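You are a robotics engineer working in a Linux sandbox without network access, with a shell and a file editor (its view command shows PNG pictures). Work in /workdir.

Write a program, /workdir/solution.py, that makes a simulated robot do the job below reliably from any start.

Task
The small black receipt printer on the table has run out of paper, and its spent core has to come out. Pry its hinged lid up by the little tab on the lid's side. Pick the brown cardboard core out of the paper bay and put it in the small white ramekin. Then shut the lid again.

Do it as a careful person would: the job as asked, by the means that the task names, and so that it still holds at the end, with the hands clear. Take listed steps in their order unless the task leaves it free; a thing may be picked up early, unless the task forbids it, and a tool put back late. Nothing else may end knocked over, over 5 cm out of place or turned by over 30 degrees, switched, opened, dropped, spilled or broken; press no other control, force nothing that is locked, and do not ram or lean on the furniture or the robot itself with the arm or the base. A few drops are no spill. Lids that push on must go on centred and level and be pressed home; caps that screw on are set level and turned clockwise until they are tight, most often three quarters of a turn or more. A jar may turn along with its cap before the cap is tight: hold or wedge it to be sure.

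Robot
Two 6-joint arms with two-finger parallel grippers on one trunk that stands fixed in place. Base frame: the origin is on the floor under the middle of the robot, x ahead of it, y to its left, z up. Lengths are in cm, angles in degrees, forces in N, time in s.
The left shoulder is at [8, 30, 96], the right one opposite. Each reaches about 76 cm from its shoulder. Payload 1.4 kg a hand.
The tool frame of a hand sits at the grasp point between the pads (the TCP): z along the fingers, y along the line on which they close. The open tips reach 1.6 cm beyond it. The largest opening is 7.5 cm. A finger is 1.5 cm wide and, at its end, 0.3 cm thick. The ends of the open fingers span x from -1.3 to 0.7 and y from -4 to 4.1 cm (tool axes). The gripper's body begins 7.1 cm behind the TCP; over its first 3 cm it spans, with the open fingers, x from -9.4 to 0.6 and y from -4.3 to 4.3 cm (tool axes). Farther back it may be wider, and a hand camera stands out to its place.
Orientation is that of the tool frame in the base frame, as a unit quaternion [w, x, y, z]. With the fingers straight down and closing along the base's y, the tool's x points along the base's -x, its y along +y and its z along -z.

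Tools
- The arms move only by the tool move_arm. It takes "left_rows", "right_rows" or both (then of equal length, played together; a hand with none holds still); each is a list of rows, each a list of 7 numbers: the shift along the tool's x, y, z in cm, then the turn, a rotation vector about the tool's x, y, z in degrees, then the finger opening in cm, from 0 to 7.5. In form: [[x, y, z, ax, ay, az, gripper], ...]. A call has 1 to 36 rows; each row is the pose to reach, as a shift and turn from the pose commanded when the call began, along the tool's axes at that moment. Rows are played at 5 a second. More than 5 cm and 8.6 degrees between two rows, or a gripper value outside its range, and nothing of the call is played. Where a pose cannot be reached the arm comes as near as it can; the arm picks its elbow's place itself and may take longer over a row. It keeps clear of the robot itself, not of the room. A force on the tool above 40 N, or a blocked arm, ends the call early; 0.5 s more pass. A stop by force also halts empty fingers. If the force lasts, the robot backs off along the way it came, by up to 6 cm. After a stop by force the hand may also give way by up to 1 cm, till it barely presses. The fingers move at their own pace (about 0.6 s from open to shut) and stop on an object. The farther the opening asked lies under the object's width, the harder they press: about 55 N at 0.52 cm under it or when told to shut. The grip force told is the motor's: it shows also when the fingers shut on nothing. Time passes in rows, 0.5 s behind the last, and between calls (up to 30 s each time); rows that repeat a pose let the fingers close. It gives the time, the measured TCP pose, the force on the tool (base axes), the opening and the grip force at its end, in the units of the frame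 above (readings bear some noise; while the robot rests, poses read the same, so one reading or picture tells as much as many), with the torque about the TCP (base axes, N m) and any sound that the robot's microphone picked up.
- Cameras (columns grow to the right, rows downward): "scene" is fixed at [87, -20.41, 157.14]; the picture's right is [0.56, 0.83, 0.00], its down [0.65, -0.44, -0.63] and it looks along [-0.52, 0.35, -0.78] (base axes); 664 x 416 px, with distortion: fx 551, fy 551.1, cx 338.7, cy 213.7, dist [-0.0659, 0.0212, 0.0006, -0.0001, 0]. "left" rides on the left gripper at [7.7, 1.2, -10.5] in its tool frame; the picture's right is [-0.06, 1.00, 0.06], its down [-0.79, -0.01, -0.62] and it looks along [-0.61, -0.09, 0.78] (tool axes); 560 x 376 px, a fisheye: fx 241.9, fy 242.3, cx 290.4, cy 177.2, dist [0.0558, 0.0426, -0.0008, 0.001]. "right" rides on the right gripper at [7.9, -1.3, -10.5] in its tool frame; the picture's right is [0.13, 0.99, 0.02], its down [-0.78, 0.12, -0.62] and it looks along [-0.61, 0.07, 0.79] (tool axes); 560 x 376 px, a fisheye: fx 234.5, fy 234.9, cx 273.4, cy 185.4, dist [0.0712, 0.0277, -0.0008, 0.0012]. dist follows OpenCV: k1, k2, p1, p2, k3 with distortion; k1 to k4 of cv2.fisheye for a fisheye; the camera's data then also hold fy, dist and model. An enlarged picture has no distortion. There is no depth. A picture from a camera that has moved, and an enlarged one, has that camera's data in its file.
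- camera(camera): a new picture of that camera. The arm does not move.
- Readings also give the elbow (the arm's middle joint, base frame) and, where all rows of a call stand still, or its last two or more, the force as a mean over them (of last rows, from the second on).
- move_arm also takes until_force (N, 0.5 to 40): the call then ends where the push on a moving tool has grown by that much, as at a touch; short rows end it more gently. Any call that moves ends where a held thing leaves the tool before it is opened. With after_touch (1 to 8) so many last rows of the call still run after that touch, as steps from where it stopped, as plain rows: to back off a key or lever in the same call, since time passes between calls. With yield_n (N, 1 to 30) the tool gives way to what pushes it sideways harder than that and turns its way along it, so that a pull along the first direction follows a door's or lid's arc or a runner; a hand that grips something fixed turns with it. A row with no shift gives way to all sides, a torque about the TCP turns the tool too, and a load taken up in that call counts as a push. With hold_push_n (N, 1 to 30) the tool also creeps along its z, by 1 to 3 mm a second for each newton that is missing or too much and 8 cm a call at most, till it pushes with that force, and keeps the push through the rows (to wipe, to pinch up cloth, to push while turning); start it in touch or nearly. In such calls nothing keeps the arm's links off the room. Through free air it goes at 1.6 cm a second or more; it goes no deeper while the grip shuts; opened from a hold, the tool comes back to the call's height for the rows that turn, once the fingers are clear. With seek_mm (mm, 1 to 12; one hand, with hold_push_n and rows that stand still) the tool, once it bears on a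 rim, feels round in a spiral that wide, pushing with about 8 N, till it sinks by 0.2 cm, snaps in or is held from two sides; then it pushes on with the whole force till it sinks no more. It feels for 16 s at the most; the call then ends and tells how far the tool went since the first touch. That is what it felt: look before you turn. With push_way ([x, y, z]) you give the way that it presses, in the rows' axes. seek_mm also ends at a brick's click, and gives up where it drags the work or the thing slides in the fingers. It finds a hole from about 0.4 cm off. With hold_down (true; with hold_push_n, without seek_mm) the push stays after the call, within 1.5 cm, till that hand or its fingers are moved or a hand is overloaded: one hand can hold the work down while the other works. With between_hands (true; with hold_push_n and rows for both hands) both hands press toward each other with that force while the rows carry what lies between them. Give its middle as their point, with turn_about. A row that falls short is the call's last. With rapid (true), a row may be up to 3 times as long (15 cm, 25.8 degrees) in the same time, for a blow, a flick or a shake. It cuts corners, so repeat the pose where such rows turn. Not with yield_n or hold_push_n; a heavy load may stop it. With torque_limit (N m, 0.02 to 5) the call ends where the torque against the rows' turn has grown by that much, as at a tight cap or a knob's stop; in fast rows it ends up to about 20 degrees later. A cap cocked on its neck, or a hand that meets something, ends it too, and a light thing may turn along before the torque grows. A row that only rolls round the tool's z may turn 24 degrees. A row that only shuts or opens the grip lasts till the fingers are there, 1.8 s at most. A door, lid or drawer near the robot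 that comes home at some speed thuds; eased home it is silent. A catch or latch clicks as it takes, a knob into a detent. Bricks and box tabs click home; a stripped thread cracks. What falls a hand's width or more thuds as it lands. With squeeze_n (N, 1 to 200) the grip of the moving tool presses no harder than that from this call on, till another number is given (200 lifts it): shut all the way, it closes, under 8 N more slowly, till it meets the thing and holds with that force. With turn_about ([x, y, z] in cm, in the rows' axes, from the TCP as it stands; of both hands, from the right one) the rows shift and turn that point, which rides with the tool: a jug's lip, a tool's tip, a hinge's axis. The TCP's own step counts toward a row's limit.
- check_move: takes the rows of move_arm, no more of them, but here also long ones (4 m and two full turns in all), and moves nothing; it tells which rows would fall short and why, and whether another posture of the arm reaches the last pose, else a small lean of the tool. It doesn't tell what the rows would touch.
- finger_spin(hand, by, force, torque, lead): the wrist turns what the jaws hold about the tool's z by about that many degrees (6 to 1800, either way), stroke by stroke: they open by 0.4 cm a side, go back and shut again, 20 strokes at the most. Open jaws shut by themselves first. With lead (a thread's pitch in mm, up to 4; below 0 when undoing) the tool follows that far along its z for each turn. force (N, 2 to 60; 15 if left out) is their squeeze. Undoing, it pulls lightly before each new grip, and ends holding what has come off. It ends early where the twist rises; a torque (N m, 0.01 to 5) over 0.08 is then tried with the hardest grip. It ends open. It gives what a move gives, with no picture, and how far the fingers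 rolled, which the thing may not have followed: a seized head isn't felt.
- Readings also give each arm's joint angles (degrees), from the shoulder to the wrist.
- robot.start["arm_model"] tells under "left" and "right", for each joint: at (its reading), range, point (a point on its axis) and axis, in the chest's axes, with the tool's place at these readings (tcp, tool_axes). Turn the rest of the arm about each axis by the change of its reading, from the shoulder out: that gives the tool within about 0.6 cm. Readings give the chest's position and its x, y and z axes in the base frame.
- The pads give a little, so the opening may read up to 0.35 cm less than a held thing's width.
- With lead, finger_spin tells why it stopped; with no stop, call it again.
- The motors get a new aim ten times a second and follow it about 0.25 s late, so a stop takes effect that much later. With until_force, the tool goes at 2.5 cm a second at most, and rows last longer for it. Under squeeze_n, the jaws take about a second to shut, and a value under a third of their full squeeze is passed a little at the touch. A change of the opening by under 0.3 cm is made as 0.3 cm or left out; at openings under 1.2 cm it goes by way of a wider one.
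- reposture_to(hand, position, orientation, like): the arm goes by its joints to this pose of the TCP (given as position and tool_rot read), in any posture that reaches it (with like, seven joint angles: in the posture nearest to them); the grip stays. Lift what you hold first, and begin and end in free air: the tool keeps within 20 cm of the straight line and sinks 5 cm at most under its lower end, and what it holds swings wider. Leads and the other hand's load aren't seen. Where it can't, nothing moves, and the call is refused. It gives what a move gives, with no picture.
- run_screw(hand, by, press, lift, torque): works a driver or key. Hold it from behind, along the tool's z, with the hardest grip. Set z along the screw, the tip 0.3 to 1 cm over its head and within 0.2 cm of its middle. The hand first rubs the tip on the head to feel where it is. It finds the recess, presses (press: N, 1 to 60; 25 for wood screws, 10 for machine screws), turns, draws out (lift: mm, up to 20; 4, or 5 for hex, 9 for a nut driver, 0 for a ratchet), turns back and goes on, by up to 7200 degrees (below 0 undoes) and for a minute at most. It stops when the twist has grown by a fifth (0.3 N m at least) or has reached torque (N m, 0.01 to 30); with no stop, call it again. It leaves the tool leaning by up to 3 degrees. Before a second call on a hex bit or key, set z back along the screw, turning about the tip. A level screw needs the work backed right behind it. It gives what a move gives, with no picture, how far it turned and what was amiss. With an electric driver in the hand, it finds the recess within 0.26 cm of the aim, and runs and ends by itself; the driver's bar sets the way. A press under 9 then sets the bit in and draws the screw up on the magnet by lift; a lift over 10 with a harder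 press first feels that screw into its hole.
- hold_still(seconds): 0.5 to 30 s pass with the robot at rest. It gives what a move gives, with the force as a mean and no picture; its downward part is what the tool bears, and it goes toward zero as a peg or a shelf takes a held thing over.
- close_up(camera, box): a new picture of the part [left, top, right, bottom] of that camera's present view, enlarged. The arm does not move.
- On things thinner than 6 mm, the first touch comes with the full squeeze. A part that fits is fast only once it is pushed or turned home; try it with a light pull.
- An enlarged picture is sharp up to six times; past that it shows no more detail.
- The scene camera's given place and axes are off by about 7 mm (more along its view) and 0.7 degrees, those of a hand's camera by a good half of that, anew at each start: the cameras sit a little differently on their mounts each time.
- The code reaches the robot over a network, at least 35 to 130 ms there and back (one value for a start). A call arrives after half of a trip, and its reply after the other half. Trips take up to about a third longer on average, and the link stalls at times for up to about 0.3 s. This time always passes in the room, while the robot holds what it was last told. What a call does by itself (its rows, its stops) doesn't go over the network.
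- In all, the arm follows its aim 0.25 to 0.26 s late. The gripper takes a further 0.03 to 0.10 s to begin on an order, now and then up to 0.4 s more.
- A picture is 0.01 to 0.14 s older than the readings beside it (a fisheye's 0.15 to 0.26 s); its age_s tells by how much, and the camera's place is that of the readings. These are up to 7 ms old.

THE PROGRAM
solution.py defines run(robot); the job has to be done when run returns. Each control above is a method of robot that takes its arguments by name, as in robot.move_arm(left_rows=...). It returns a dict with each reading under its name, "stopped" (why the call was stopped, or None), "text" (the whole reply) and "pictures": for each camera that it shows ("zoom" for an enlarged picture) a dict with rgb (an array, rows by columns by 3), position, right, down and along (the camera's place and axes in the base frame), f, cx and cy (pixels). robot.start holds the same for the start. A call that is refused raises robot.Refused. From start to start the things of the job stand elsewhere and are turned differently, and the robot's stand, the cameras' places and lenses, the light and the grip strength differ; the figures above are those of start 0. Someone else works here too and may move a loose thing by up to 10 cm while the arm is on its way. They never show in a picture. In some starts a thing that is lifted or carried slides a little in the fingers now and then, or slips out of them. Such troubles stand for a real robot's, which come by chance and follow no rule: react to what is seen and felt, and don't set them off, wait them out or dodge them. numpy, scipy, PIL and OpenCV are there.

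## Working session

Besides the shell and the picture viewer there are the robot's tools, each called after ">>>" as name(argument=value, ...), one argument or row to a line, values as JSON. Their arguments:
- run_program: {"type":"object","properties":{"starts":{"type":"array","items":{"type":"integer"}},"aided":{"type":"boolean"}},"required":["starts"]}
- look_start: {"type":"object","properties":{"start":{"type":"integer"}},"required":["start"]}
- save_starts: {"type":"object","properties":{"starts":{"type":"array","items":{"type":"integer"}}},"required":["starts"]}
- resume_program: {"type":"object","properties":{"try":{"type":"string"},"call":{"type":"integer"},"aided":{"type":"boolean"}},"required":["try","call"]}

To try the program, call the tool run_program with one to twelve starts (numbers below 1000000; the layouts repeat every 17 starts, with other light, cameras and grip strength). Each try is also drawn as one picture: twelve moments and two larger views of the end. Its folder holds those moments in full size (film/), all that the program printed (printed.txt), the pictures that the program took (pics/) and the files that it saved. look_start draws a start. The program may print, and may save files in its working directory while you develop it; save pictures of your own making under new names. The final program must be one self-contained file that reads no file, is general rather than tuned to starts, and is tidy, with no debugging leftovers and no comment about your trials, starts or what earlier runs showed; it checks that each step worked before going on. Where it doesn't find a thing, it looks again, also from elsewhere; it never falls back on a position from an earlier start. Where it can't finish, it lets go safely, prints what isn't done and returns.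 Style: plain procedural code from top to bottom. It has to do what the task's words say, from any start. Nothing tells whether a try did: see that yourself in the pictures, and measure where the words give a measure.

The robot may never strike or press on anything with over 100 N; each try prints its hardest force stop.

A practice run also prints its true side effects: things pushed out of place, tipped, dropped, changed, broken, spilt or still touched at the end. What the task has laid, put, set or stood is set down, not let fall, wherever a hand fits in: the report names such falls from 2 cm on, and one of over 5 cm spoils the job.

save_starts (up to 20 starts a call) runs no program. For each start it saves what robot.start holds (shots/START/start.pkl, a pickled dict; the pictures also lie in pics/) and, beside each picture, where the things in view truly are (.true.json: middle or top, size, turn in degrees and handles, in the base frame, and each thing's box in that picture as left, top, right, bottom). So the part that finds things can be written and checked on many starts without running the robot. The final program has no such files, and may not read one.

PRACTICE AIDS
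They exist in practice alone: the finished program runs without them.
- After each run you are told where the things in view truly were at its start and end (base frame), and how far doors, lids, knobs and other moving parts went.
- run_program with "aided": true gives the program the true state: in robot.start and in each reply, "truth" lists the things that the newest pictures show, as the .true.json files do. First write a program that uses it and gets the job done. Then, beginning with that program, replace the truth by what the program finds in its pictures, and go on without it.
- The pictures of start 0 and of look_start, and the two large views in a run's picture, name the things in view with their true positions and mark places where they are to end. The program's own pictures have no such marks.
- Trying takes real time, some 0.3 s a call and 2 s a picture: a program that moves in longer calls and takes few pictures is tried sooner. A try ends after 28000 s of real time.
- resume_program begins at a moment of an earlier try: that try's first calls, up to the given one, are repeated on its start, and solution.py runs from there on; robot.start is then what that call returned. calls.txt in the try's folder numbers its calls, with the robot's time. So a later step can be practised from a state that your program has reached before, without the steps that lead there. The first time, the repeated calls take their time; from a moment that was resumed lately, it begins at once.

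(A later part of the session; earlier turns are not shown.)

View /workdir/v/m.png

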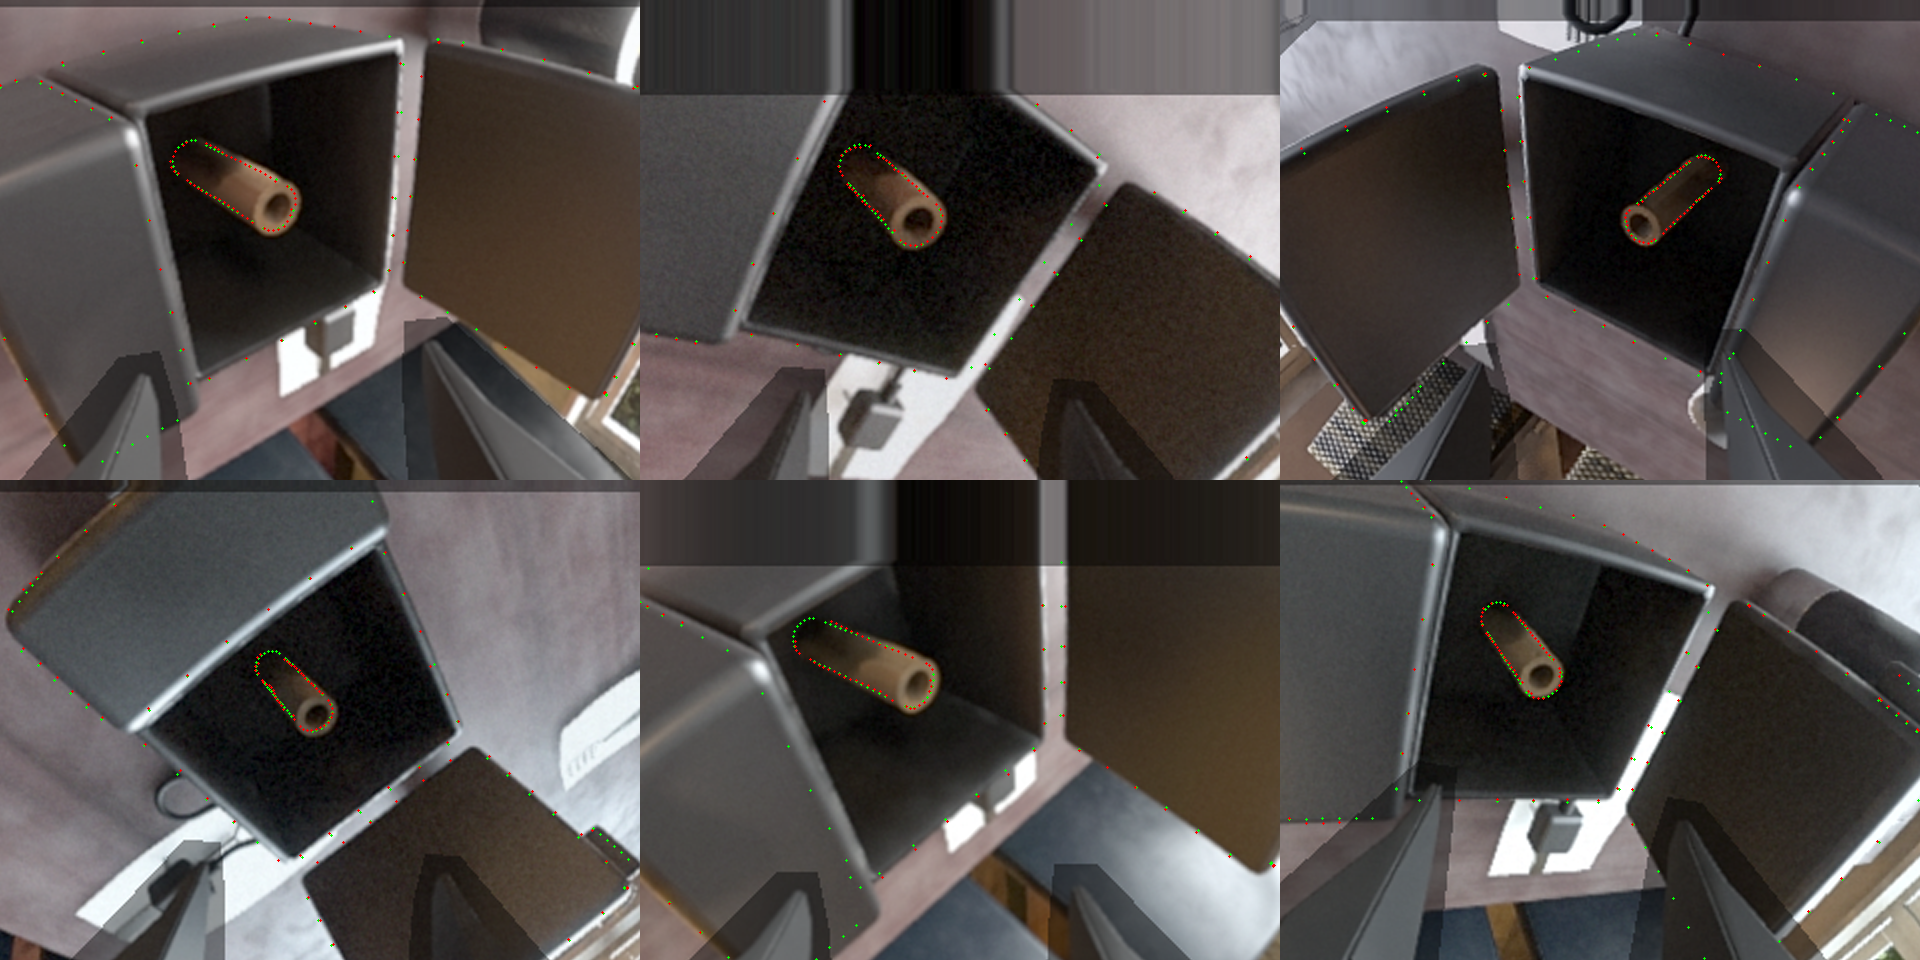

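```bash
cd /workdir && ls && cat mk.sh && cat src/a_head.py src/b_arm.py src/c_cam.py
```

```text
an1.py
an2.py
an3.py
an4.py
an5.py
cam.py
dev.py
fake.py
kin.py
mk.sh
mont.py
pics
runs
shots
solution.py
src
start0
t1.py
t10.py
t11.py
t12.py
t13.py
t2.py
t3.py
t4.py
t5.py
t6.py
t7.py
t8.py
t9.py
tr.py
v
cat /workdir/src/[a-w]_*.py $@ > /workdir/solution.py
"""Take the spent core out of the receipt printer, put it in the ramekin and shut the lid again.

The joint readings are some degrees off, so each arm first calibrates itself from its own camera's
pictures. Things are found by fitting their outlines to the pictures. Moves are planned against a
model of the hands and the things, and touch is felt as the lag of the soft arm behind its command.
Lengths are in cm and angles in degrees. A pose is a pair of a position and a rotation matrix.
"""
import itertools

import cv2
import numpy as np
from scipy.spatial.transform import Rotation

HANDS = ("left", "right")
SIDE = {"left": 1, "right": -1}
OTHER = {"left": "right", "right": "left"}
UP = np.array([0.0, 0.0, 1.0])
WIDE = 7.5                               # largest finger opening
JOINTS = [0, 1, 3, 4, 5, 6]              # the readings that belong to real joints


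class GiveUp(Exception):
    """A step could not be done."""


# ---------------------------------------------------------------- geometry

def norm(v):
    return np.linalg.norm(v, axis=-1)


def unit(v):
    return np.asarray(v, float) / (norm(v)[..., None] + 1e-12)


def dot(a, b):
    return (a * b).sum(-1)


def turn(vector):
    """Rotation matrices of rotation vectors."""
    return Rotation.from_rotvec(np.radians(vector)).as_matrix()


def turn_of(matrix):
    """Rotation vectors of rotation matrices."""
    return np.degrees(Rotation.from_matrix(matrix).as_rotvec())


def spin(matrix, v):
    return (matrix @ np.asarray(v, float)[..., None])[..., 0]


def bearing(v):
    return np.degrees(np.arctan2(v[1], v[0]))


def aim(heading, dip, roll):
    """Tool axes with the fingers along a heading and below the horizon; at roll 0 the camera is underneath."""
    return turn([0, 0, heading]) @ turn([0, dip - 90, 0]) @ np.diag([-1.0, 1, -1]) @ turn([0, 0, roll])


# ---------------------------------------------------------------- arm model

def read_arm(start, hand):
    """All that is known of one arm. offset, base and mount are its errors, to be found by calibration."""
    model = start["arm_model"][hand]
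    chest, axes = np.array(start["chest position"]), np.array(start["chest axes"])
    position, rotation = read_pose(start, hand)
    picture = start["pictures"][hand]
    return {
        "hand": hand,
        "at": np.array(model["at"])[JOINTS],
        "range": np.array(model["range"])[JOINTS].T + [[0, 0, 22, 0, 0, 0], [0] * 6],    # no straight elbow
        "points": np.array(model["point"])[JOINTS] @ axes + chest,
        "axes": unit(np.array(model["axis"])[JOINTS] @ axes),
        "tcp": np.array(model["tcp"]) @ axes + chest,
        "tool": turn(turn_of((np.array(model["tool_axes"]) @ axes).T)),
        "eye": (picture["position"] - position) @ rotation,
        "eye_axes": turn(turn_of(rotation.T @ picture_axes(picture))),
        "offset": np.zeros(6),
        "base": np.zeros(3),
        "mount": np.zeros(6),
        "read": np.array(start[hand + "_joint angles"])[JOINTS],
        "command": None,
        "gap": WIDE,
    }


def read_pose(reply, hand):
    return np.array(reply[hand + "_position"]), Rotation.from_quat(np.roll(reply[hand + "_tool_rot"], -1)).as_matrix()


def picture_axes(picture):
    return np.array([picture["right"], picture["down"], picture["along"]]).T


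def chain(arm, angles):
    """Tool position and axes, and the joints' points and axes, for one posture or many."""
    angles = np.asarray(angles, float)
    rotation, shift = np.broadcast_to(np.eye(3), angles.shape[:-1] + (3, 3)), arm["base"]
    points, axes = [], []
    for j, (point, axis) in enumerate(zip(arm["points"], arm["axes"])):
        points.append(rotation @ point + shift)
        axes.append(rotation @ axis)
        rotation = rotation @ turn(np.multiply.outer(angles[..., j] - arm["at"][j], axis))
        shift = points[-1] - rotation @ point
    return rotation @ arm["tcp"] + shift, rotation @ arm["tool"], np.stack(points, -2), np.stack(axes, -2)


def solve(arm, position, rotation, seed=None):
    """Joint angles for one pose or many, and the room to the nearest joint limit (-1: out of reach)."""
    position = np.asarray(position, float)
    if seed is None:
        seed = np.broadcast_to([0.0, 35, 80, 0, 90, 0], position.shape[:-1] + (6,)).copy()
        seed[..., 0] = -SIDE[arm["hand"]] * bearing((position - arm["points"][0]).T)
        seed[..., 3] = -np.degrees(np.arcsin(np.clip(rotation[..., 2, 2], -1, 1))) - 25
    angles = np.array(seed, float)
    low, high = arm["range"]
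    for _ in range(40):
        p, r, points, axes = chain(arm, angles)
        miss = np.concatenate([position - p, 0.35 * turn_of(rotation @ np.swapaxes(r, -1, -2))], -1)
        if norm(miss).max() < 0.003:
            break
        rates = np.concatenate([np.cross(axes, p[..., None, :] - points), 20 * axes], -1)
        normal = rates @ np.swapaxes(rates, -1, -2) + 0.5 * np.eye(6)
        step = np.degrees(np.linalg.solve(normal, rates @ miss[..., None]))[..., 0]
        angles = np.clip(angles + step / np.maximum(1, np.abs(step).max(-1, keepdims=True) / 15), low, high)
    return angles, np.where(norm(miss) < 0.05, np.minimum(angles - low, high - angles).min(-1), -1)


def misreading(arm, angles):
    """True joint angles less their readings: the offsets and the sag under the hand's weight."""
    p, r, points, axes = chain(arm, angles)
    lever = dot(axes, np.cross((p + r @ [-4.4, 0, -10])[..., None, :] - points, -UP))
    return arm["offset"] + lever * [0, 0.006, 0.006, 0.03, 0.03, 0]


def posture(arm):
    """The true joint angles now."""
    return arm["read"] + misreading(arm, arm["read"])


def tool_pose(arm):
    """The true pose of the tool now."""
    return chain(arm, posture(arm))[:2]


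# ---------------------------------------------------------------- cameras

def lens(picture, points):
    """Pixels of points given in the camera's axes."""
    x, y, z = np.moveaxis(points, -1, 0)
    radius = np.hypot(x, y) + 1e-9
    if picture.get("model") == "fisheye":
        out, terms = np.arctan2(radius, z), picture["dist"]
    else:
        out, terms = radius / np.maximum(z, 0.1), picture.get("dist", [])[:2]
    scale = out * np.polyval([*terms[::-1], 1], out ** 2) / radius
    return np.stack([picture["cx"] + picture["f"] * x * scale,
                     picture["cy"] + picture.get("fy", picture["f"]) * y * scale], -1)


def sight_lines(picture, pixels):
    """Unit vectors, in the camera's axes, that pixels look along."""
    angles = np.linspace(0, 1.5, 1500)
    table = lens(picture, 9 * np.stack([np.sin(angles), 0 * angles, np.cos(angles)], -1))[:, 0] - picture["cx"]
    flat = (pixels - [picture["cx"], picture["cy"]]) * [1, picture["f"] / picture.get("fy", picture["f"])]
    out = np.interp(norm(flat), table, angles)[..., None]
    return np.concatenate([unit(flat) * np.sin(out), np.cos(out)], -1)


def camera_pose(view):
    """The true pose of the camera that took a view."""
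    source = view["source"]
    position, twist = source["eye"] + source["mount"][:3], turn(source["mount"][3:])
    if "hand" not in source:
        return position, twist @ source["eye_axes"]
    p, r = chain(source, view["read"] + source["offset"] + view["play"])[:2]
    return p + r @ twist @ position, r @ twist @ source["eye_axes"]


def project(view, points):
    position, rotation = view["pose"]
    return lens(view["picture"], (points - position) @ rotation)


def sample(image, pixels):
    """An image's values at any array of pixels; 0 outside it."""
    flat = np.clip(pixels, -9, 9999).reshape(-1, 2).astype(np.float32)
    grid = np.resize(flat, (len(flat) // 1000 + 1, 1000, 2))
    values = cv2.remap(image, grid, None, cv2.INTER_LINEAR).reshape((-1,) + image.shape[2:])
    return values[:len(flat)].reshape(pixels.shape[:-1] + image.shape[2:])


def make_view(source, picture):
    """A picture with all that is needed to measure in it. clear is 0 where the own hand hides the room."""
    view = {"source": source, "picture": picture, "play": np.zeros(6)}
    clear = np.zeros(picture["rgb"].shape[:2], np.float32)
    clear[4:-4, 4:-4] = 1
    if "hand" in source:
        view["read"] = posture(source) - source["offset"]
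        rows, columns = np.indices(clear.shape)
        clear[np.hypot(columns - picture["cx"], rows - picture["cy"]) > 1.12 * picture["f"]] = 0
        half = source["gap"] / 2
        finger = np.array([[1.1, half - 0.4, 2], [1.1, half + 0.8, 2], [1.1, half + 2.4, -4], [1.1, half - 0.4, -4],
                           [1.1, half + 3, -7], [-1, half - 0.4, 2], [-9.8, half - 0.4, -4], [-9.8, half, -9]])
        body = np.array(list(itertools.product((-9.8, 1), (-4.6, 4.6), (-5.6, -12))))
        for part in (finger, finger * [1, -1, 1], body):
            corners = lens(picture, (part - source["eye"]) @ source["eye_axes"])
            cv2.fillConvexPoly(clear, cv2.convexHull(corners.astype(np.int32)), 0)
    view["clear"] = clear
    view["tone"] = cv2.GaussianBlur(picture["rgb"] + np.float32(25), (0, 0), 0.7)
    view["pose"] = camera_pose(view)
    return view


def look(world, camera):
    return make_view(world[camera], world["robot"].camera(camera=camera)["pictures"][camera])


def seat_camera(arm, views):
    """Correct the camera's place on the hand by the outline of the open fingers, which all its views share."""
    corners = np.array([[0.65, 5.32, -3], [0.65, 4.55, -1.2], [0.65, 4.31, 0], [0.65, 4.04, 1.57], [0.65, 3.78, 1.57],
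                        [-0.52, 3.78, 1.6], [-1.36, 3.78, 0.7], [-2.31, 3.78, -0.6], [-3.74, 3.78, -2.8]])
    points = np.linspace(corners[:-1], corners[1:], 6, endpoint=False).reshape(-1, 3)
    points = np.concatenate([points, points * [1, -1, 1]])
    edges = sum(norm(np.dstack(np.gradient(view["tone"].mean(2) ** 0.5))) ** 0.5 for view in views)
    for step in (0.12, 0.015):
        eyes = arm["eye"] + step * np.array(list(itertools.product(range(-12, 13), repeat=3)))
        pixels = lens(views[0]["picture"], (points - eyes[:, None]) @ arm["eye_axes"])
        arm["eye"] = eyes[sample(edges, pixels).sum(1).argmax()]
    for view in views:
        view["pose"] = camera_pose(view)


def match_views(views):
    """Pairs of views with the sight lines to the spots of the room that both show."""
    finder = cv2.SIFT_create(1500, 3, 0.02, 10, 1.6, cv2.CV_32F, True)
    found, pairs = [], []
    for view in views:
        grey = cv2.createCLAHE(2.0, (6, 4)).apply(cv2.cvtColor(view["picture"]["rgb"], cv2.COLOR_RGB2GRAY))
        spots, marks = finder.detectAndCompute(grey, view["clear"].astype(np.uint8))
        if len(spots) > 10:
            lines = sight_lines(view["picture"], np.array([spot.pt for spot in spots]))
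            found.append((view, lines, np.sqrt(marks / marks.sum(1, keepdims=True))))
    for (a, lines_a, marks_a), (b, lines_b, marks_b) in itertools.combinations(found, 2):
        unlike = 1 - marks_a @ marks_b.T
        best, closest = unlike.argmin(1), np.partition(unlike, 1, 1)
        good = (unlike.argmin(0)[best] == np.arange(len(best))) & (closest[:, 0] < 0.55 * closest[:, 1])
        if good.sum() > 12:
            keep = np.flatnonzero(good)[::good.sum() // 100 + 1]
            pairs.append((a, b, lines_a[keep], lines_b[best[keep]]))
    return pairs


def match_misses(a, b, lines_a, lines_b):
    """By how many pixels matched sight lines fail to meet."""
    base = unit(b["pose"][0] - a["pose"][0])
    skew = np.array([[0, -base[2], base[1]], [base[2], 0, -base[0]], [-base[1], base[0], 0]])
    essential = a["pose"][1].T @ skew @ b["pose"][1]
    across_a, across_b = lines_a @ essential, lines_b @ essential.T
    return 240 * dot(across_a, lines_b) / np.sqrt(dot(across_a, across_a) + dot(across_b, across_b) + 1e-6)


def adjust(unknowns, terms, scale):
    """One robust least-squares step.

    unknowns: (owner, key, prior value, prior spread) of each array to be improved in place.
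    terms: (function, arguments); the function gives misses in pixels, and those far over `scale` are ignored.
    """
    values = np.concatenate([owner[key] for owner, key, _, _ in unknowns])
    priors = np.concatenate([prior + 0 * owner[key] for owner, key, prior, _ in unknowns])
    firmness = np.concatenate([spread for _, _, _, spread in unknowns]) ** -2.0
    views = {id(a): a for _, arguments in terms for a in arguments if isinstance(a, dict) and "source" in a}.values()
    misses = [function(*arguments) for function, arguments in terms]
    ends = np.cumsum([0] + [len(miss) for miss in misses])
    rates = []
    for owner, key, _, _ in unknowns:
        moved = [view for view in views if view is owner or view["source"] is owner]
        changed = {id(item) for item in moved + [owner]}
        poses = [view["pose"] for view in moved]
        for k in range(len(owner[key])):
            owner[key][k] += 1e-3
            for view in moved:
                view["pose"] = camera_pose(view)
            rates.append(np.zeros(ends[-1]))
            for n, (function, arguments) in enumerate(terms):
                if changed.intersection(map(id, arguments)):
                    rates[-1][ends[n]:ends[n + 1]] = (function(*arguments) - misses[n]) / 1e-3
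            owner[key][k] -= 1e-3
        for view, pose in zip(moved, poses):
            view["pose"] = pose
    rates, misses = np.array(rates), np.concatenate(misses)
    step = 0 * values
    for width in np.geomspace(scale, max(1, scale / 4), 10):
        weighted = rates / (width + (misses + step @ rates) ** 2 / width) ** 2
        pull = weighted @ misses + firmness * (values - priors)
        step = -np.linalg.solve(weighted @ rates.T + np.diag(firmness), pull)
    values += step
    for owner, key, _, _ in unknowns:
        owner[key], values = np.split(values, [len(owner[key])])
    for view in views:
        view["pose"] = camera_pose(view)
```

```bash
cd /workdir && cat src/d_things.py src/e_move.py src/f_find.py
```

```text
# ---------------------------------------------------------------- the things
# The printer's state is x, y, z of its foot, its yaw and the lid's angle. Its own axes point right, back and up.
# The ramekin and the core are round; their state is x, y, z of the foot, the vector to the top, and the radius.

HINGE = np.array([0.0, 9.2, 10.25])
BLOCKS = np.array([[[-6.22, -9.0, 0.0], [6.22, -3.42, 11.68]],       # front block
                   [[-6.2, -3.07, 0.0], [6.2, 8.95, 10.15]],         # paper bay
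                   [[-6.25, -2.73, 10.2], [6.25, 8.95, 11.8]],       # lid
                   [[-7.2, -2.0, 11.05], [-6.2, 1.0, 11.55]]])       # tab
ROUNDING = np.array([0.7, 0.1, 0.75, 0.2])
BAY = np.array([[-5.8, -2.7, 1.0], [5.8, 8.55, 30.0]])               # the hollow in the paper bay


def printer_frame(state, on_lid=False):
    """The pose of the printer's axes, or of the copy of them that swings with the lid."""
    rotation = turn([0, 0, state[3]])
    swung = rotation @ turn([-state[4] * on_lid, 0, 0])
    return state[:3] + (rotation - swung) @ HINGE, swung


def block_edges():
    """Points along the edges of a cube from -1 to 1: place, direction and the two faces that meet there."""
    e = np.eye(3)
    return np.array([(a * e[k - 1] + b * e[k - 2] + t * e[k], e[k], a * e[k - 1], b * e[k - 2]) for k in range(3)
                     for a in (-1, 1) for b in (-1, 1) for t in np.linspace(-0.85, 0.85, 6)]).swapaxes(0, 1)


EDGES = block_edges()


def printer_outline(state, eye):
    """Points of the outline as seen from an eye, the ways along it and out of it, and which points count."""
    place, along, face_a, face_b = EDGES
    parts = []
    for k, ((low, high), rounding) in enumerate(zip(BLOCKS, ROUNDING)):
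        origin, axes = printer_frame(state, k >= 2)
        points = (low + high) / 2 + place * ((high - low) / 2 - rounding)
        to_eye = (eye - origin) @ axes - points
        normals = unit(face_a * np.abs(dot(to_eye, face_b))[:, None] + face_b * np.abs(dot(to_eye, face_a))[:, None])
        real = (dot(to_eye, face_a) * dot(to_eye, face_b) < 0) & (along @ (high - low) > 1)
        parts.append(((points + rounding * normals) @ axes.T + origin, along @ axes.T, normals @ axes.T, real))
    return [np.concatenate(column) for column in zip(*parts)]


def round_outline(state, eye, taper, lip):
    """Like printer_outline, for a round thing with its foot narrower by a factor and, if it has one, its lip."""
    foot, rise, radius = state[:3], state[3:6], state[6]
    axis = unit(rise)
    height = (eye - foot) @ axis
    toward = eye - foot - height * axis
    limit = np.arccos(np.clip(radius * (taper + (1 - taper) * height / norm(rise)) / norm(toward), -1, 1))
    ring, line = np.linspace(-np.pi, np.pi, 24, endpoint=False), np.linspace(0.1, 0.9, 4 if lip else 16)
    angle = np.concatenate([ring, ring, ring, limit + 0 * line, -limit + 0 * line])[:, None]
    level = np.concatenate([1 + 0 * ring, 1 + 0 * ring, 0 * ring, line, line])[:, None]
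    inner = np.arange(len(angle))[:, None] < len(ring)
    out = np.cos(angle) * unit(toward) + np.sin(angle) * np.cross(axis, unit(toward))
    points = foot + level * rise + (radius * (taper + (1 - taper) * level) - lip * inner) * out
    facing, has_lip = np.abs(ring) < limit, np.full(len(ring), lip > 0)
    real = [has_lip, has_lip | (facing != (height > norm(rise))), facing != (height < 0), [limit > 0.3] * 2 * len(line)]
    return points, np.where(level % 1 > 0, axis, np.cross(axis, out)), np.where(inner, -out, out), np.concatenate(real)


def box_distance(points, low, high):
    beyond = np.maximum(low - points, points - high)
    return norm(np.maximum(beyond, 0)) + np.minimum(beyond.max(-1), 0)


def behind_printer(state, eye, points):
    """Which points the printer hides from an eye."""
    hidden = False
    for k, ((low, high), rounding) in enumerate(zip(BLOCKS, ROUNDING)):
        origin, axes = printer_frame(state, k >= 2)
        start, way = (eye - origin) @ axes, (points - eye) @ axes + 1e-9
        a, b = (low + 0.4 * rounding - start) / way, (high - 0.4 * rounding - start) / way
        entry = np.minimum(a, b).max(-1)
        solid = (k != 1) | (box_distance(start + entry[..., None] * way, *BAY) > 0)
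        hidden |= solid & (entry > 0) & (entry < np.minimum(np.maximum(a, b).min(-1), 1))
    return hidden


def outline(thing, eye):
    if "taper" in thing:
        return round_outline(thing["state"], eye, thing["taper"], thing["lip"])
    return printer_outline(thing["state"], eye)


def trace(world, view, thing):
    """The part of a thing's outline that a view can show: which points, where, and their normals in the picture."""
    eye = view["pose"][0]
    points, along, out, real = outline(thing, eye)
    chosen = np.flatnonzero(real)
    chosen = chosen[~behind_printer(world["printer"]["state"], eye, points[chosen])]
    points = points[chosen]
    along, out = project(view, points + 0.01 * np.array([along[chosen], out[chosen]])) - project(view, points)
    return chosen, points, unit(out - unit(along) * dot(unit(along), out)[:, None])


def contrast(world, views, thing, blur, shifts=np.zeros((1, 3))):
    """How well the pictures' edges follow a thing's outline, from about 0 to 1, for each shift of the thing."""
    total, count = 0.0, 20.0
    for view in views:
        key = (blur, thing["tint"])
        if key not in view:
            soft = cv2.GaussianBlur(np.log(view["tone"]) @ np.float32(thing["tint"]), (0, 0), blur)
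            slope = np.dstack(np.gradient(soft)[::-1]) * blur
            view[key] = np.dstack([slope / (norm(slope)[..., None] + 0.03), 1 + 0 * soft]) * view["clear"][..., None]
        _, points, normals = trace(world, view, thing)
        if len(points):
            x, y, clear = np.moveaxis(sample(view[key], project(view, points + shifts[:, None])), -1, 0)
            across, along = x * normals[:, 0] + y * normals[:, 1], x * normals[:, 1] - y * normals[:, 0]
            total += (np.maximum(-across, thing["glare"] * across) - np.abs(along)).sum(1)
            count += (0.5 + clear / 2).sum(1)
    return total / count + np.zeros(len(shifts))


def edge_misses(view, thing, eye, chosen, pixels, normals):
    return dot(project(view, outline(thing, eye)[0][chosen]) - pixels, normals)


def edge_term(world, view, thing, reach):
    """Pair the points of a thing's outline with the edges in a view within `reach` pixels, as a term for adjust."""
    chosen, points, normals = trace(world, view, thing)
    steps = np.arange(-reach - 2, reach + 2.1, 0.5)
    spots = project(view, points)[:, None] + steps[:, None] * normals[:, None]
    profile = sum(sample(view["tone"], spots + k * normals[:, None, ::-1] * [1, -1]) for k in range(-2, 3)) ** 2
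    slope = np.gradient(profile / (profile.mean(1, keepdims=True) + 1) @ thing["tint"], axis=1) / 2
    strength = np.maximum(-slope, thing["glare"] * slope)
    before, here, after = strength[:, :-2], strength[:, 1:-1], strength[:, 2:]
    merit = (here > before) * (here >= after) * np.sqrt(here) * np.exp(-(steps[1:-1] / reach) ** 2)
    best = np.arange(len(chosen)), merit.argmax(1)
    fine = 0.25 * (after - before)[best] / np.maximum((2 * here - before - after)[best], 1e-6)
    good = (merit[best] > 0.07) & (sample(view["clear"], spots).min(1) > 0.9)
    pixels = spots[:, 1:-1][best] + fine[:, None] * normals
    return edge_misses, (view, thing, view["pose"][0], chosen[good], pixels[good], normals[good])


def grid(reach, step):
    line = np.arange(-reach, reach + 1e-6, step)
    return np.array([(x, y, 0) for x in line for y in line])


# ---------------------------------------------------------------- planning

def arm_balls(arm, angles, gap):
    """Balls that cover the hand and the forearm: their centres, their radii and the room wanted around them."""
    balls = []
    for z in np.linspace(1.4, -6.4, 12):
        radius = np.interp(z, [-5, -3, -1.2, 1.6], [1.2, 0.75, 0.38, 0.15])
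        width = np.interp(z, [-5.4, -4.2, -2.8, -0.6, 1.6], [9.4, 6.2, 4.2, 2.35, 0.5])
        balls += [(x, side * (gap / 2 + radius), z, radius, 0.5)
                  for x in np.linspace(0.65 - radius, radius - width, 3) for side in (-1, 1)]
    balls += [(x, y, -8.3, 1.5, 1.2) for x in (-8.3, -5.7, -3.1, -0.5) for y in (-3.2, -1, 1, 3.2)]
    balls += [(-4.4, 0, z, 3.1, 1.5) for z in (-11, -14.5, -18)] + [(x, 0, -12.4, 1.2, 1.2) for x in (0, 2, 4, 6)]
    balls += [(*arm["eye"] - back * arm["eye_axes"][:, 2], radius, 1.2) for back, radius in ((1, 0.9), (2.2, 1.7))]
    balls = np.array(balls)
    p, r, points, axes = chain(arm, angles)
    links = [points[..., 4, :] - 3 * axes[..., 4, :], *np.linspace(points[..., 3, :], points[..., 2, :], 6)]
    centres = np.concatenate([p[..., None, :] + balls[:, :3] @ np.swapaxes(r, -1, -2), np.stack(links, -2)], -2)
    return centres, np.append(balls[:, 3], [4.0] * 7), np.append(balls[:, 4], [2.0] * 7)


def clearance(world, arm, angles, gap, lid=None, touch=None):
    """The least room around an arm, as a share of the room wanted. What is near the point of `touch` is left out."""
    centres, radii, wanted = arm_balls(arm, angles, gap)
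    state = world["printer"]["state"].copy()
    if lid is not None:
        state[4] = lid
    distance = centres[..., 2] - state[2]
    for k, ((low, high), rounding) in enumerate(zip(BLOCKS, ROUNDING / 2)):
        origin, axes = printer_frame(state, k >= 2)
        local = (centres - origin) @ axes
        to_block = box_distance(local, low + rounding, high - rounding) - rounding
        distance = np.minimum(distance, np.maximum(to_block, -box_distance(local, *BAY)) if k == 1 else to_block)
    if world["ramekin"]["state"] is not None:
        x, y, z, _, _, height, radius = world["ramekin"]["state"]
        aside, above = norm(centres[..., :2] - [x, y]) - radius, centres[..., 2] - z - height
        distance = np.minimum(distance, np.hypot(np.maximum(aside, 0), np.maximum(above, 0)))
    other = world[OTHER[arm["hand"]]]
    for centre, radius, _ in list(zip(*arm_balls(other, posture(other), other["gap"])))[::-1]:
        distance = np.minimum(distance, norm(centres - centre) - radius - 1)
    share = (distance - radii) / wanted
    if touch is not None:
        share[norm(centres - np.asarray(touch)[..., None, :]) < 2] = 9
    return share.min(-1)


def ways(headings, dips, rolls):
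    return np.array(list(itertools.product(headings, dips, rolls)), float)


def plan(world, arms, choices, stages, cost=0.0, sway=0.0):
    """The best arm and its postures for a series of stages, with the merit of each posture (good from 0.3 on).

    choices: rows of heading, dip and roll, each with a cost; they may change by about `sway` from stage to stage.
    stages: (a point in the room, the point of the tool that is to be there, the finger opening, the lid's angle).
    """
    rotations = np.array([aim(*choice) for choice in choices])
    changes = (norm(choices[:, None] - choices) / (sway + 1e-3)) ** 2
    plans = []
    for arm in arms:
        total, routes = cost + np.zeros(len(choices)), np.zeros((len(choices), 0, 7))
        for point, tip, gap, lid in stages:
            point = np.broadcast_to(point, choices.shape)
            angles, margin = solve(arm, point - spin(rotations, tip), rotations)
            merit, near = margin / 12, margin > 0
            merit[near] = np.minimum(merit[near], clearance(world, arm, angles[near], gap, lid, point[near]))
            before = (total + changes).argmin(1)
            total = (total + changes).min(1) + np.clip(1.5 - merit, 0, 2.5) ** 2 + 30 * (merit < 0.3)
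            routes = np.concatenate([routes[before], np.column_stack([angles, merit])[:, None]], 1)
        plans.append((total.min(), arm, routes[total.argmin()]))
    _, arm, route = min(plans, key=lambda item: item[0])
    return arm, route[:, :6], route[:, 6]


# ---------------------------------------------------------------- moving

PARK = np.array([-5.0, -12, 100, 60, 90, 0])
STIFFNESS = np.array([140, 140, 140, 17.5, 17.5, 17.5])     # of the joints, N cm a degree
FRICTION = np.array([0.1, 0.55, 0.4, 0.3, 0.3, 0.25])       # a joint's lag behind its command


def take_reply(world, reply):
    world["reply"] = reply
    for hand in HANDS:
        world[hand]["read"] = np.array(reply[hand + "_joint angles"])[JOINTS]


def reposture(world, arm, angles):
    """Go to a posture in free air. This also tells exactly which pose is commanded."""
    command = angles - misreading(arm, angles)
    position, rotation = chain(arm, command)[:2]
    take_reply(world, world["robot"].reposture_to(
        hand=arm["hand"], position=(position - arm["base"]).tolist(), like=np.insert(command, 2, 0).tolist(),
        orientation=np.roll(Rotation.from_matrix(rotation).as_quat(), 1).tolist()))
    arm["command"] = command


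def drive(world, arm, commands, gap=None, pace=3.0, dwell=0, **options):
    """Command a series of joint readings, at `pace` cm a row. False if the robot stopped short."""
    if gap is not None:
        arm["gap"] = float(gap)
    way, last = [], arm["command"]
    for command in commands:
        p, r = chain(arm, np.linspace(last, command, 9))[:2]
        swing = norm(turn_of(r[1:] @ np.swapaxes(r[:-1], 1, 2))).max()
        count = 8 * max(norm(np.diff(p, axis=0)).max() / pace, swing / min(7.5, 3 * pace))
        way += list(np.linspace(last, command, max(1, int(np.ceil(count))) + 1)[1:])
        last = command
    way += [last] * dwell
    for first in range(0, len(way), 20):
        part = np.array(way[first:first + 20])
        p0, r0 = chain(arm, arm["command"])[:2]
        p, r = chain(arm, part)[:2]
        rows = np.column_stack([(p - p0) @ r0, turn_of(r0.T @ r), np.full(len(part), arm["gap"])])
        take_reply(world, world["robot"].move_arm(**{arm["hand"] + "_rows": rows.tolist()}, **options))
        arm["command"] = part[-1]
        if world["reply"]["stopped"]:
            arm["command"] = arm["read"]
            return False
    return True


def go(world, arm, postures, **options):
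    """Move through true postures, leading each joint by its friction."""
    postures = np.atleast_2d(postures)
    lead = FRICTION * np.tanh(np.diff(postures, axis=0, prepend=[posture(arm)]) / 0.3)
    return drive(world, arm, postures - misreading(arm, postures) + lead, **options)


def settle(world, arm, angles, **options):
    """Move to a true posture and work off what the joints have fallen short by."""
    go(world, arm, angles, **options)
    for _ in range(3):
        if norm(chain(arm, angles)[0] - tool_pose(arm)[0]) < 0.15:
            break
        short = angles - posture(arm)
        lead = np.maximum((arm["command"] - arm["read"]) * np.sign(short), FRICTION) * np.tanh(short / 0.1)
        drive(world, arm, [arm["read"] + np.clip(0.8 * short + lead, -2, 2)])


def travel(world, arm, angles, gap=None):
    """Go to a posture through free air, drawing back on the way as far as is needed."""
    start = posture(arm)
    widest = arm["gap"] if gap is None else max(gap, arm["gap"])
    routes = []
    for out, back in itertools.product((0, 0.15, 0.35, 0.6, 1), repeat=2):
        route = np.array([start, start + out * (PARK - start), angles + back * (PARK - angles), angles])
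        room = clearance(world, arm, np.linspace(route[:-1], route[1:], 13)[1:].reshape(-1, 6), widest)
        routes.append((5 * min(room.min(), 2) - out - back, route))
    return go(world, arm, max(routes, key=lambda item: item[0])[1][1:], gap=gap, dwell=1)


def push(world, arm, rest, tip, force, **options):
    """Lean on what a point of the tool touches at the readings `rest`, by commanding the soft joints beyond them."""
    p, r, points, axes = chain(arm, rest + arm["offset"])
    beyond = np.cross(axes, p + r @ tip - points) @ force / STIFFNESS
    return drive(world, arm, [np.clip(rest + beyond + FRICTION * np.tanh(beyond / 0.5), *arm["range"])], **options)


def tool_point(arm, tip):
    position, rotation = tool_pose(arm)
    return position + rotation @ tip


# ---------------------------------------------------------------- finding

SURVEY = [(-45, 36, 0, 38), (-12, 36, 35, 35), (-20, 48, -25, 31), (-30, 58, -85, 31),     # heading, dip, roll and
          (-24, 29, -90, 34), (-55, 37, -75, 32), (-63, 39, -15, 32)]                      # distance, left hand
SIGHT = turn([0, -17, 0])               # its z is the way, in tool axes, that the fingers leave the camera free
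PLAY = [0.12, 0.1, 0.12, 0.12, 0.12, 0.2]


def search(world, views, thing, states, shifts, blur):
    """Give a thing the best of some states, each tried with some shifts. Returns its contrast."""
    best = -np.inf, None
    for state in states:
        thing["state"] = np.array(state, float)
        scores = contrast(world, views, thing, blur, shifts)
        thing["state"][:3] += shifts[scores.argmax()]
        best = max(best, (scores.max(), thing["state"]), key=lambda item: item[0])
    thing["state"] = best[1]
    return best[0]


def fit(world, views, thing, spread, reaches=(8, 5, 3, 2)):
    """Draw a thing's outline onto the nearest edges. Returns its contrast."""
    unknowns = [(thing, "state", thing["state"].copy(), spread)] + [(view, "play", 0, PLAY) for view in views]
    for reach in reaches:
        adjust(unknowns, [edge_term(world, view, thing, reach) for view in views], 1.5 * reach)
    return contrast(world, views, thing, 1)[0]


def calibrate(world, views, terms, scale):
    """One step toward the arms' true offsets. An arm's base is set so that its tool reads right at the start."""
    unknowns = [(view, "play", 0, PLAY) for view in views]
    for arm in (world[hand] for hand in HANDS):
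        base = arm["base"] + arm["tcp"] - chain(arm, arm["at"] + misreading(arm, arm["at"]))[0]
        unknowns += [(arm, "offset", 0, [0.4, 0.4, 0.4, 3, 3, 3]), (arm, "base", base, [0.2] * 3),
                     (arm, "mount", 0, [0.05, 0.03, 0.07, 0.3, 0.3, 0.3])]
    adjust(unknowns, terms, scale)


def survey(world, target):
    """Pictures of the table around a point, from all sides that the hands reach."""
    views = []
    for hand in HANDS:
        arm, side = world[hand], SIDE[hand]
        for heading, dip, roll, distance in SURVEY:
            sight = aim(side * heading, dip, side * roll)
            rotation = sight @ SIGHT.T
            angles, margin = solve(arm, target - distance * sight[:, 2] - rotation @ arm["eye"], rotation)
            if margin > 3:
                go(world, arm, angles, pace=4, dwell=1)
                views.append(look(world, hand))
        go(world, arm, PARK, pace=4)
        seat_camera(arm, [view for view in views if view["source"] is arm])
    return views


def find_things(world):
    """Calibrate the arms and find the printer and the ramekin."""
    printer, ramekin = world["printer"], world["ramekin"]
    views = survey(world, np.array([56.0, 0, 83]))
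    matches = [(match_misses, pair) for pair in match_views(views)]
    for scale in (30, 10, 4, 2):
        calibrate(world, views, matches, scale)
    search(world, views, printer, [(x, y, 75, yaw, 0) for x in (48, 64) for y in (-22, -6, 10)
                                   for yaw in range(-170, 0, 10)], grid(7.5, 1.5), 4)
    fit(world, views, printer, [3, 3, 2, 9, 0.01], (14, 10, 7, 5))
    printer["score"] = fit(world, views, printer, [3, 3, 2, 9, 2])
    table = printer["state"][2]
    search(world, views, ramekin, [(x, y, table, 0, 0, 4.2, 4.05) for x in (36, 51, 66) for y in range(-30, 31, 15)],
           grid(7.35, 0.7), 2)
    ramekin["score"] = fit(world, views, ramekin, [2, 2, 0.01, 0.01, 0.01, 0.4, 0.3], (6, 4, 3, 2))


def watch(world, arm, target, distance=30, dip=55):
    """Take a hand to where its camera has a free view of a point, from about that far and that steep."""
    toward = bearing(target - arm["points"][0])
    choices = ways(toward + np.arange(-45, 46, 15), range(35, 96, 10), (-70, -35, 0, 35, 70))
    tip = arm["eye"] + distance * SIGHT[:, 2]
    sights = np.array([aim(*choice) @ SIGHT[:, 2] for choice in choices])
    cost = ((np.degrees(np.arcsin(-sights[:, 2])) - dip) / 20) ** 2 + np.abs(choices[:, 2]) / 300
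    cost += 9 * behind_printer(world["printer"]["state"], target - distance * sights, target)
    travel(world, arm, plan(world, [arm], choices, [(target, tip, WIDE, None)], cost)[1][0], WIDE)
```

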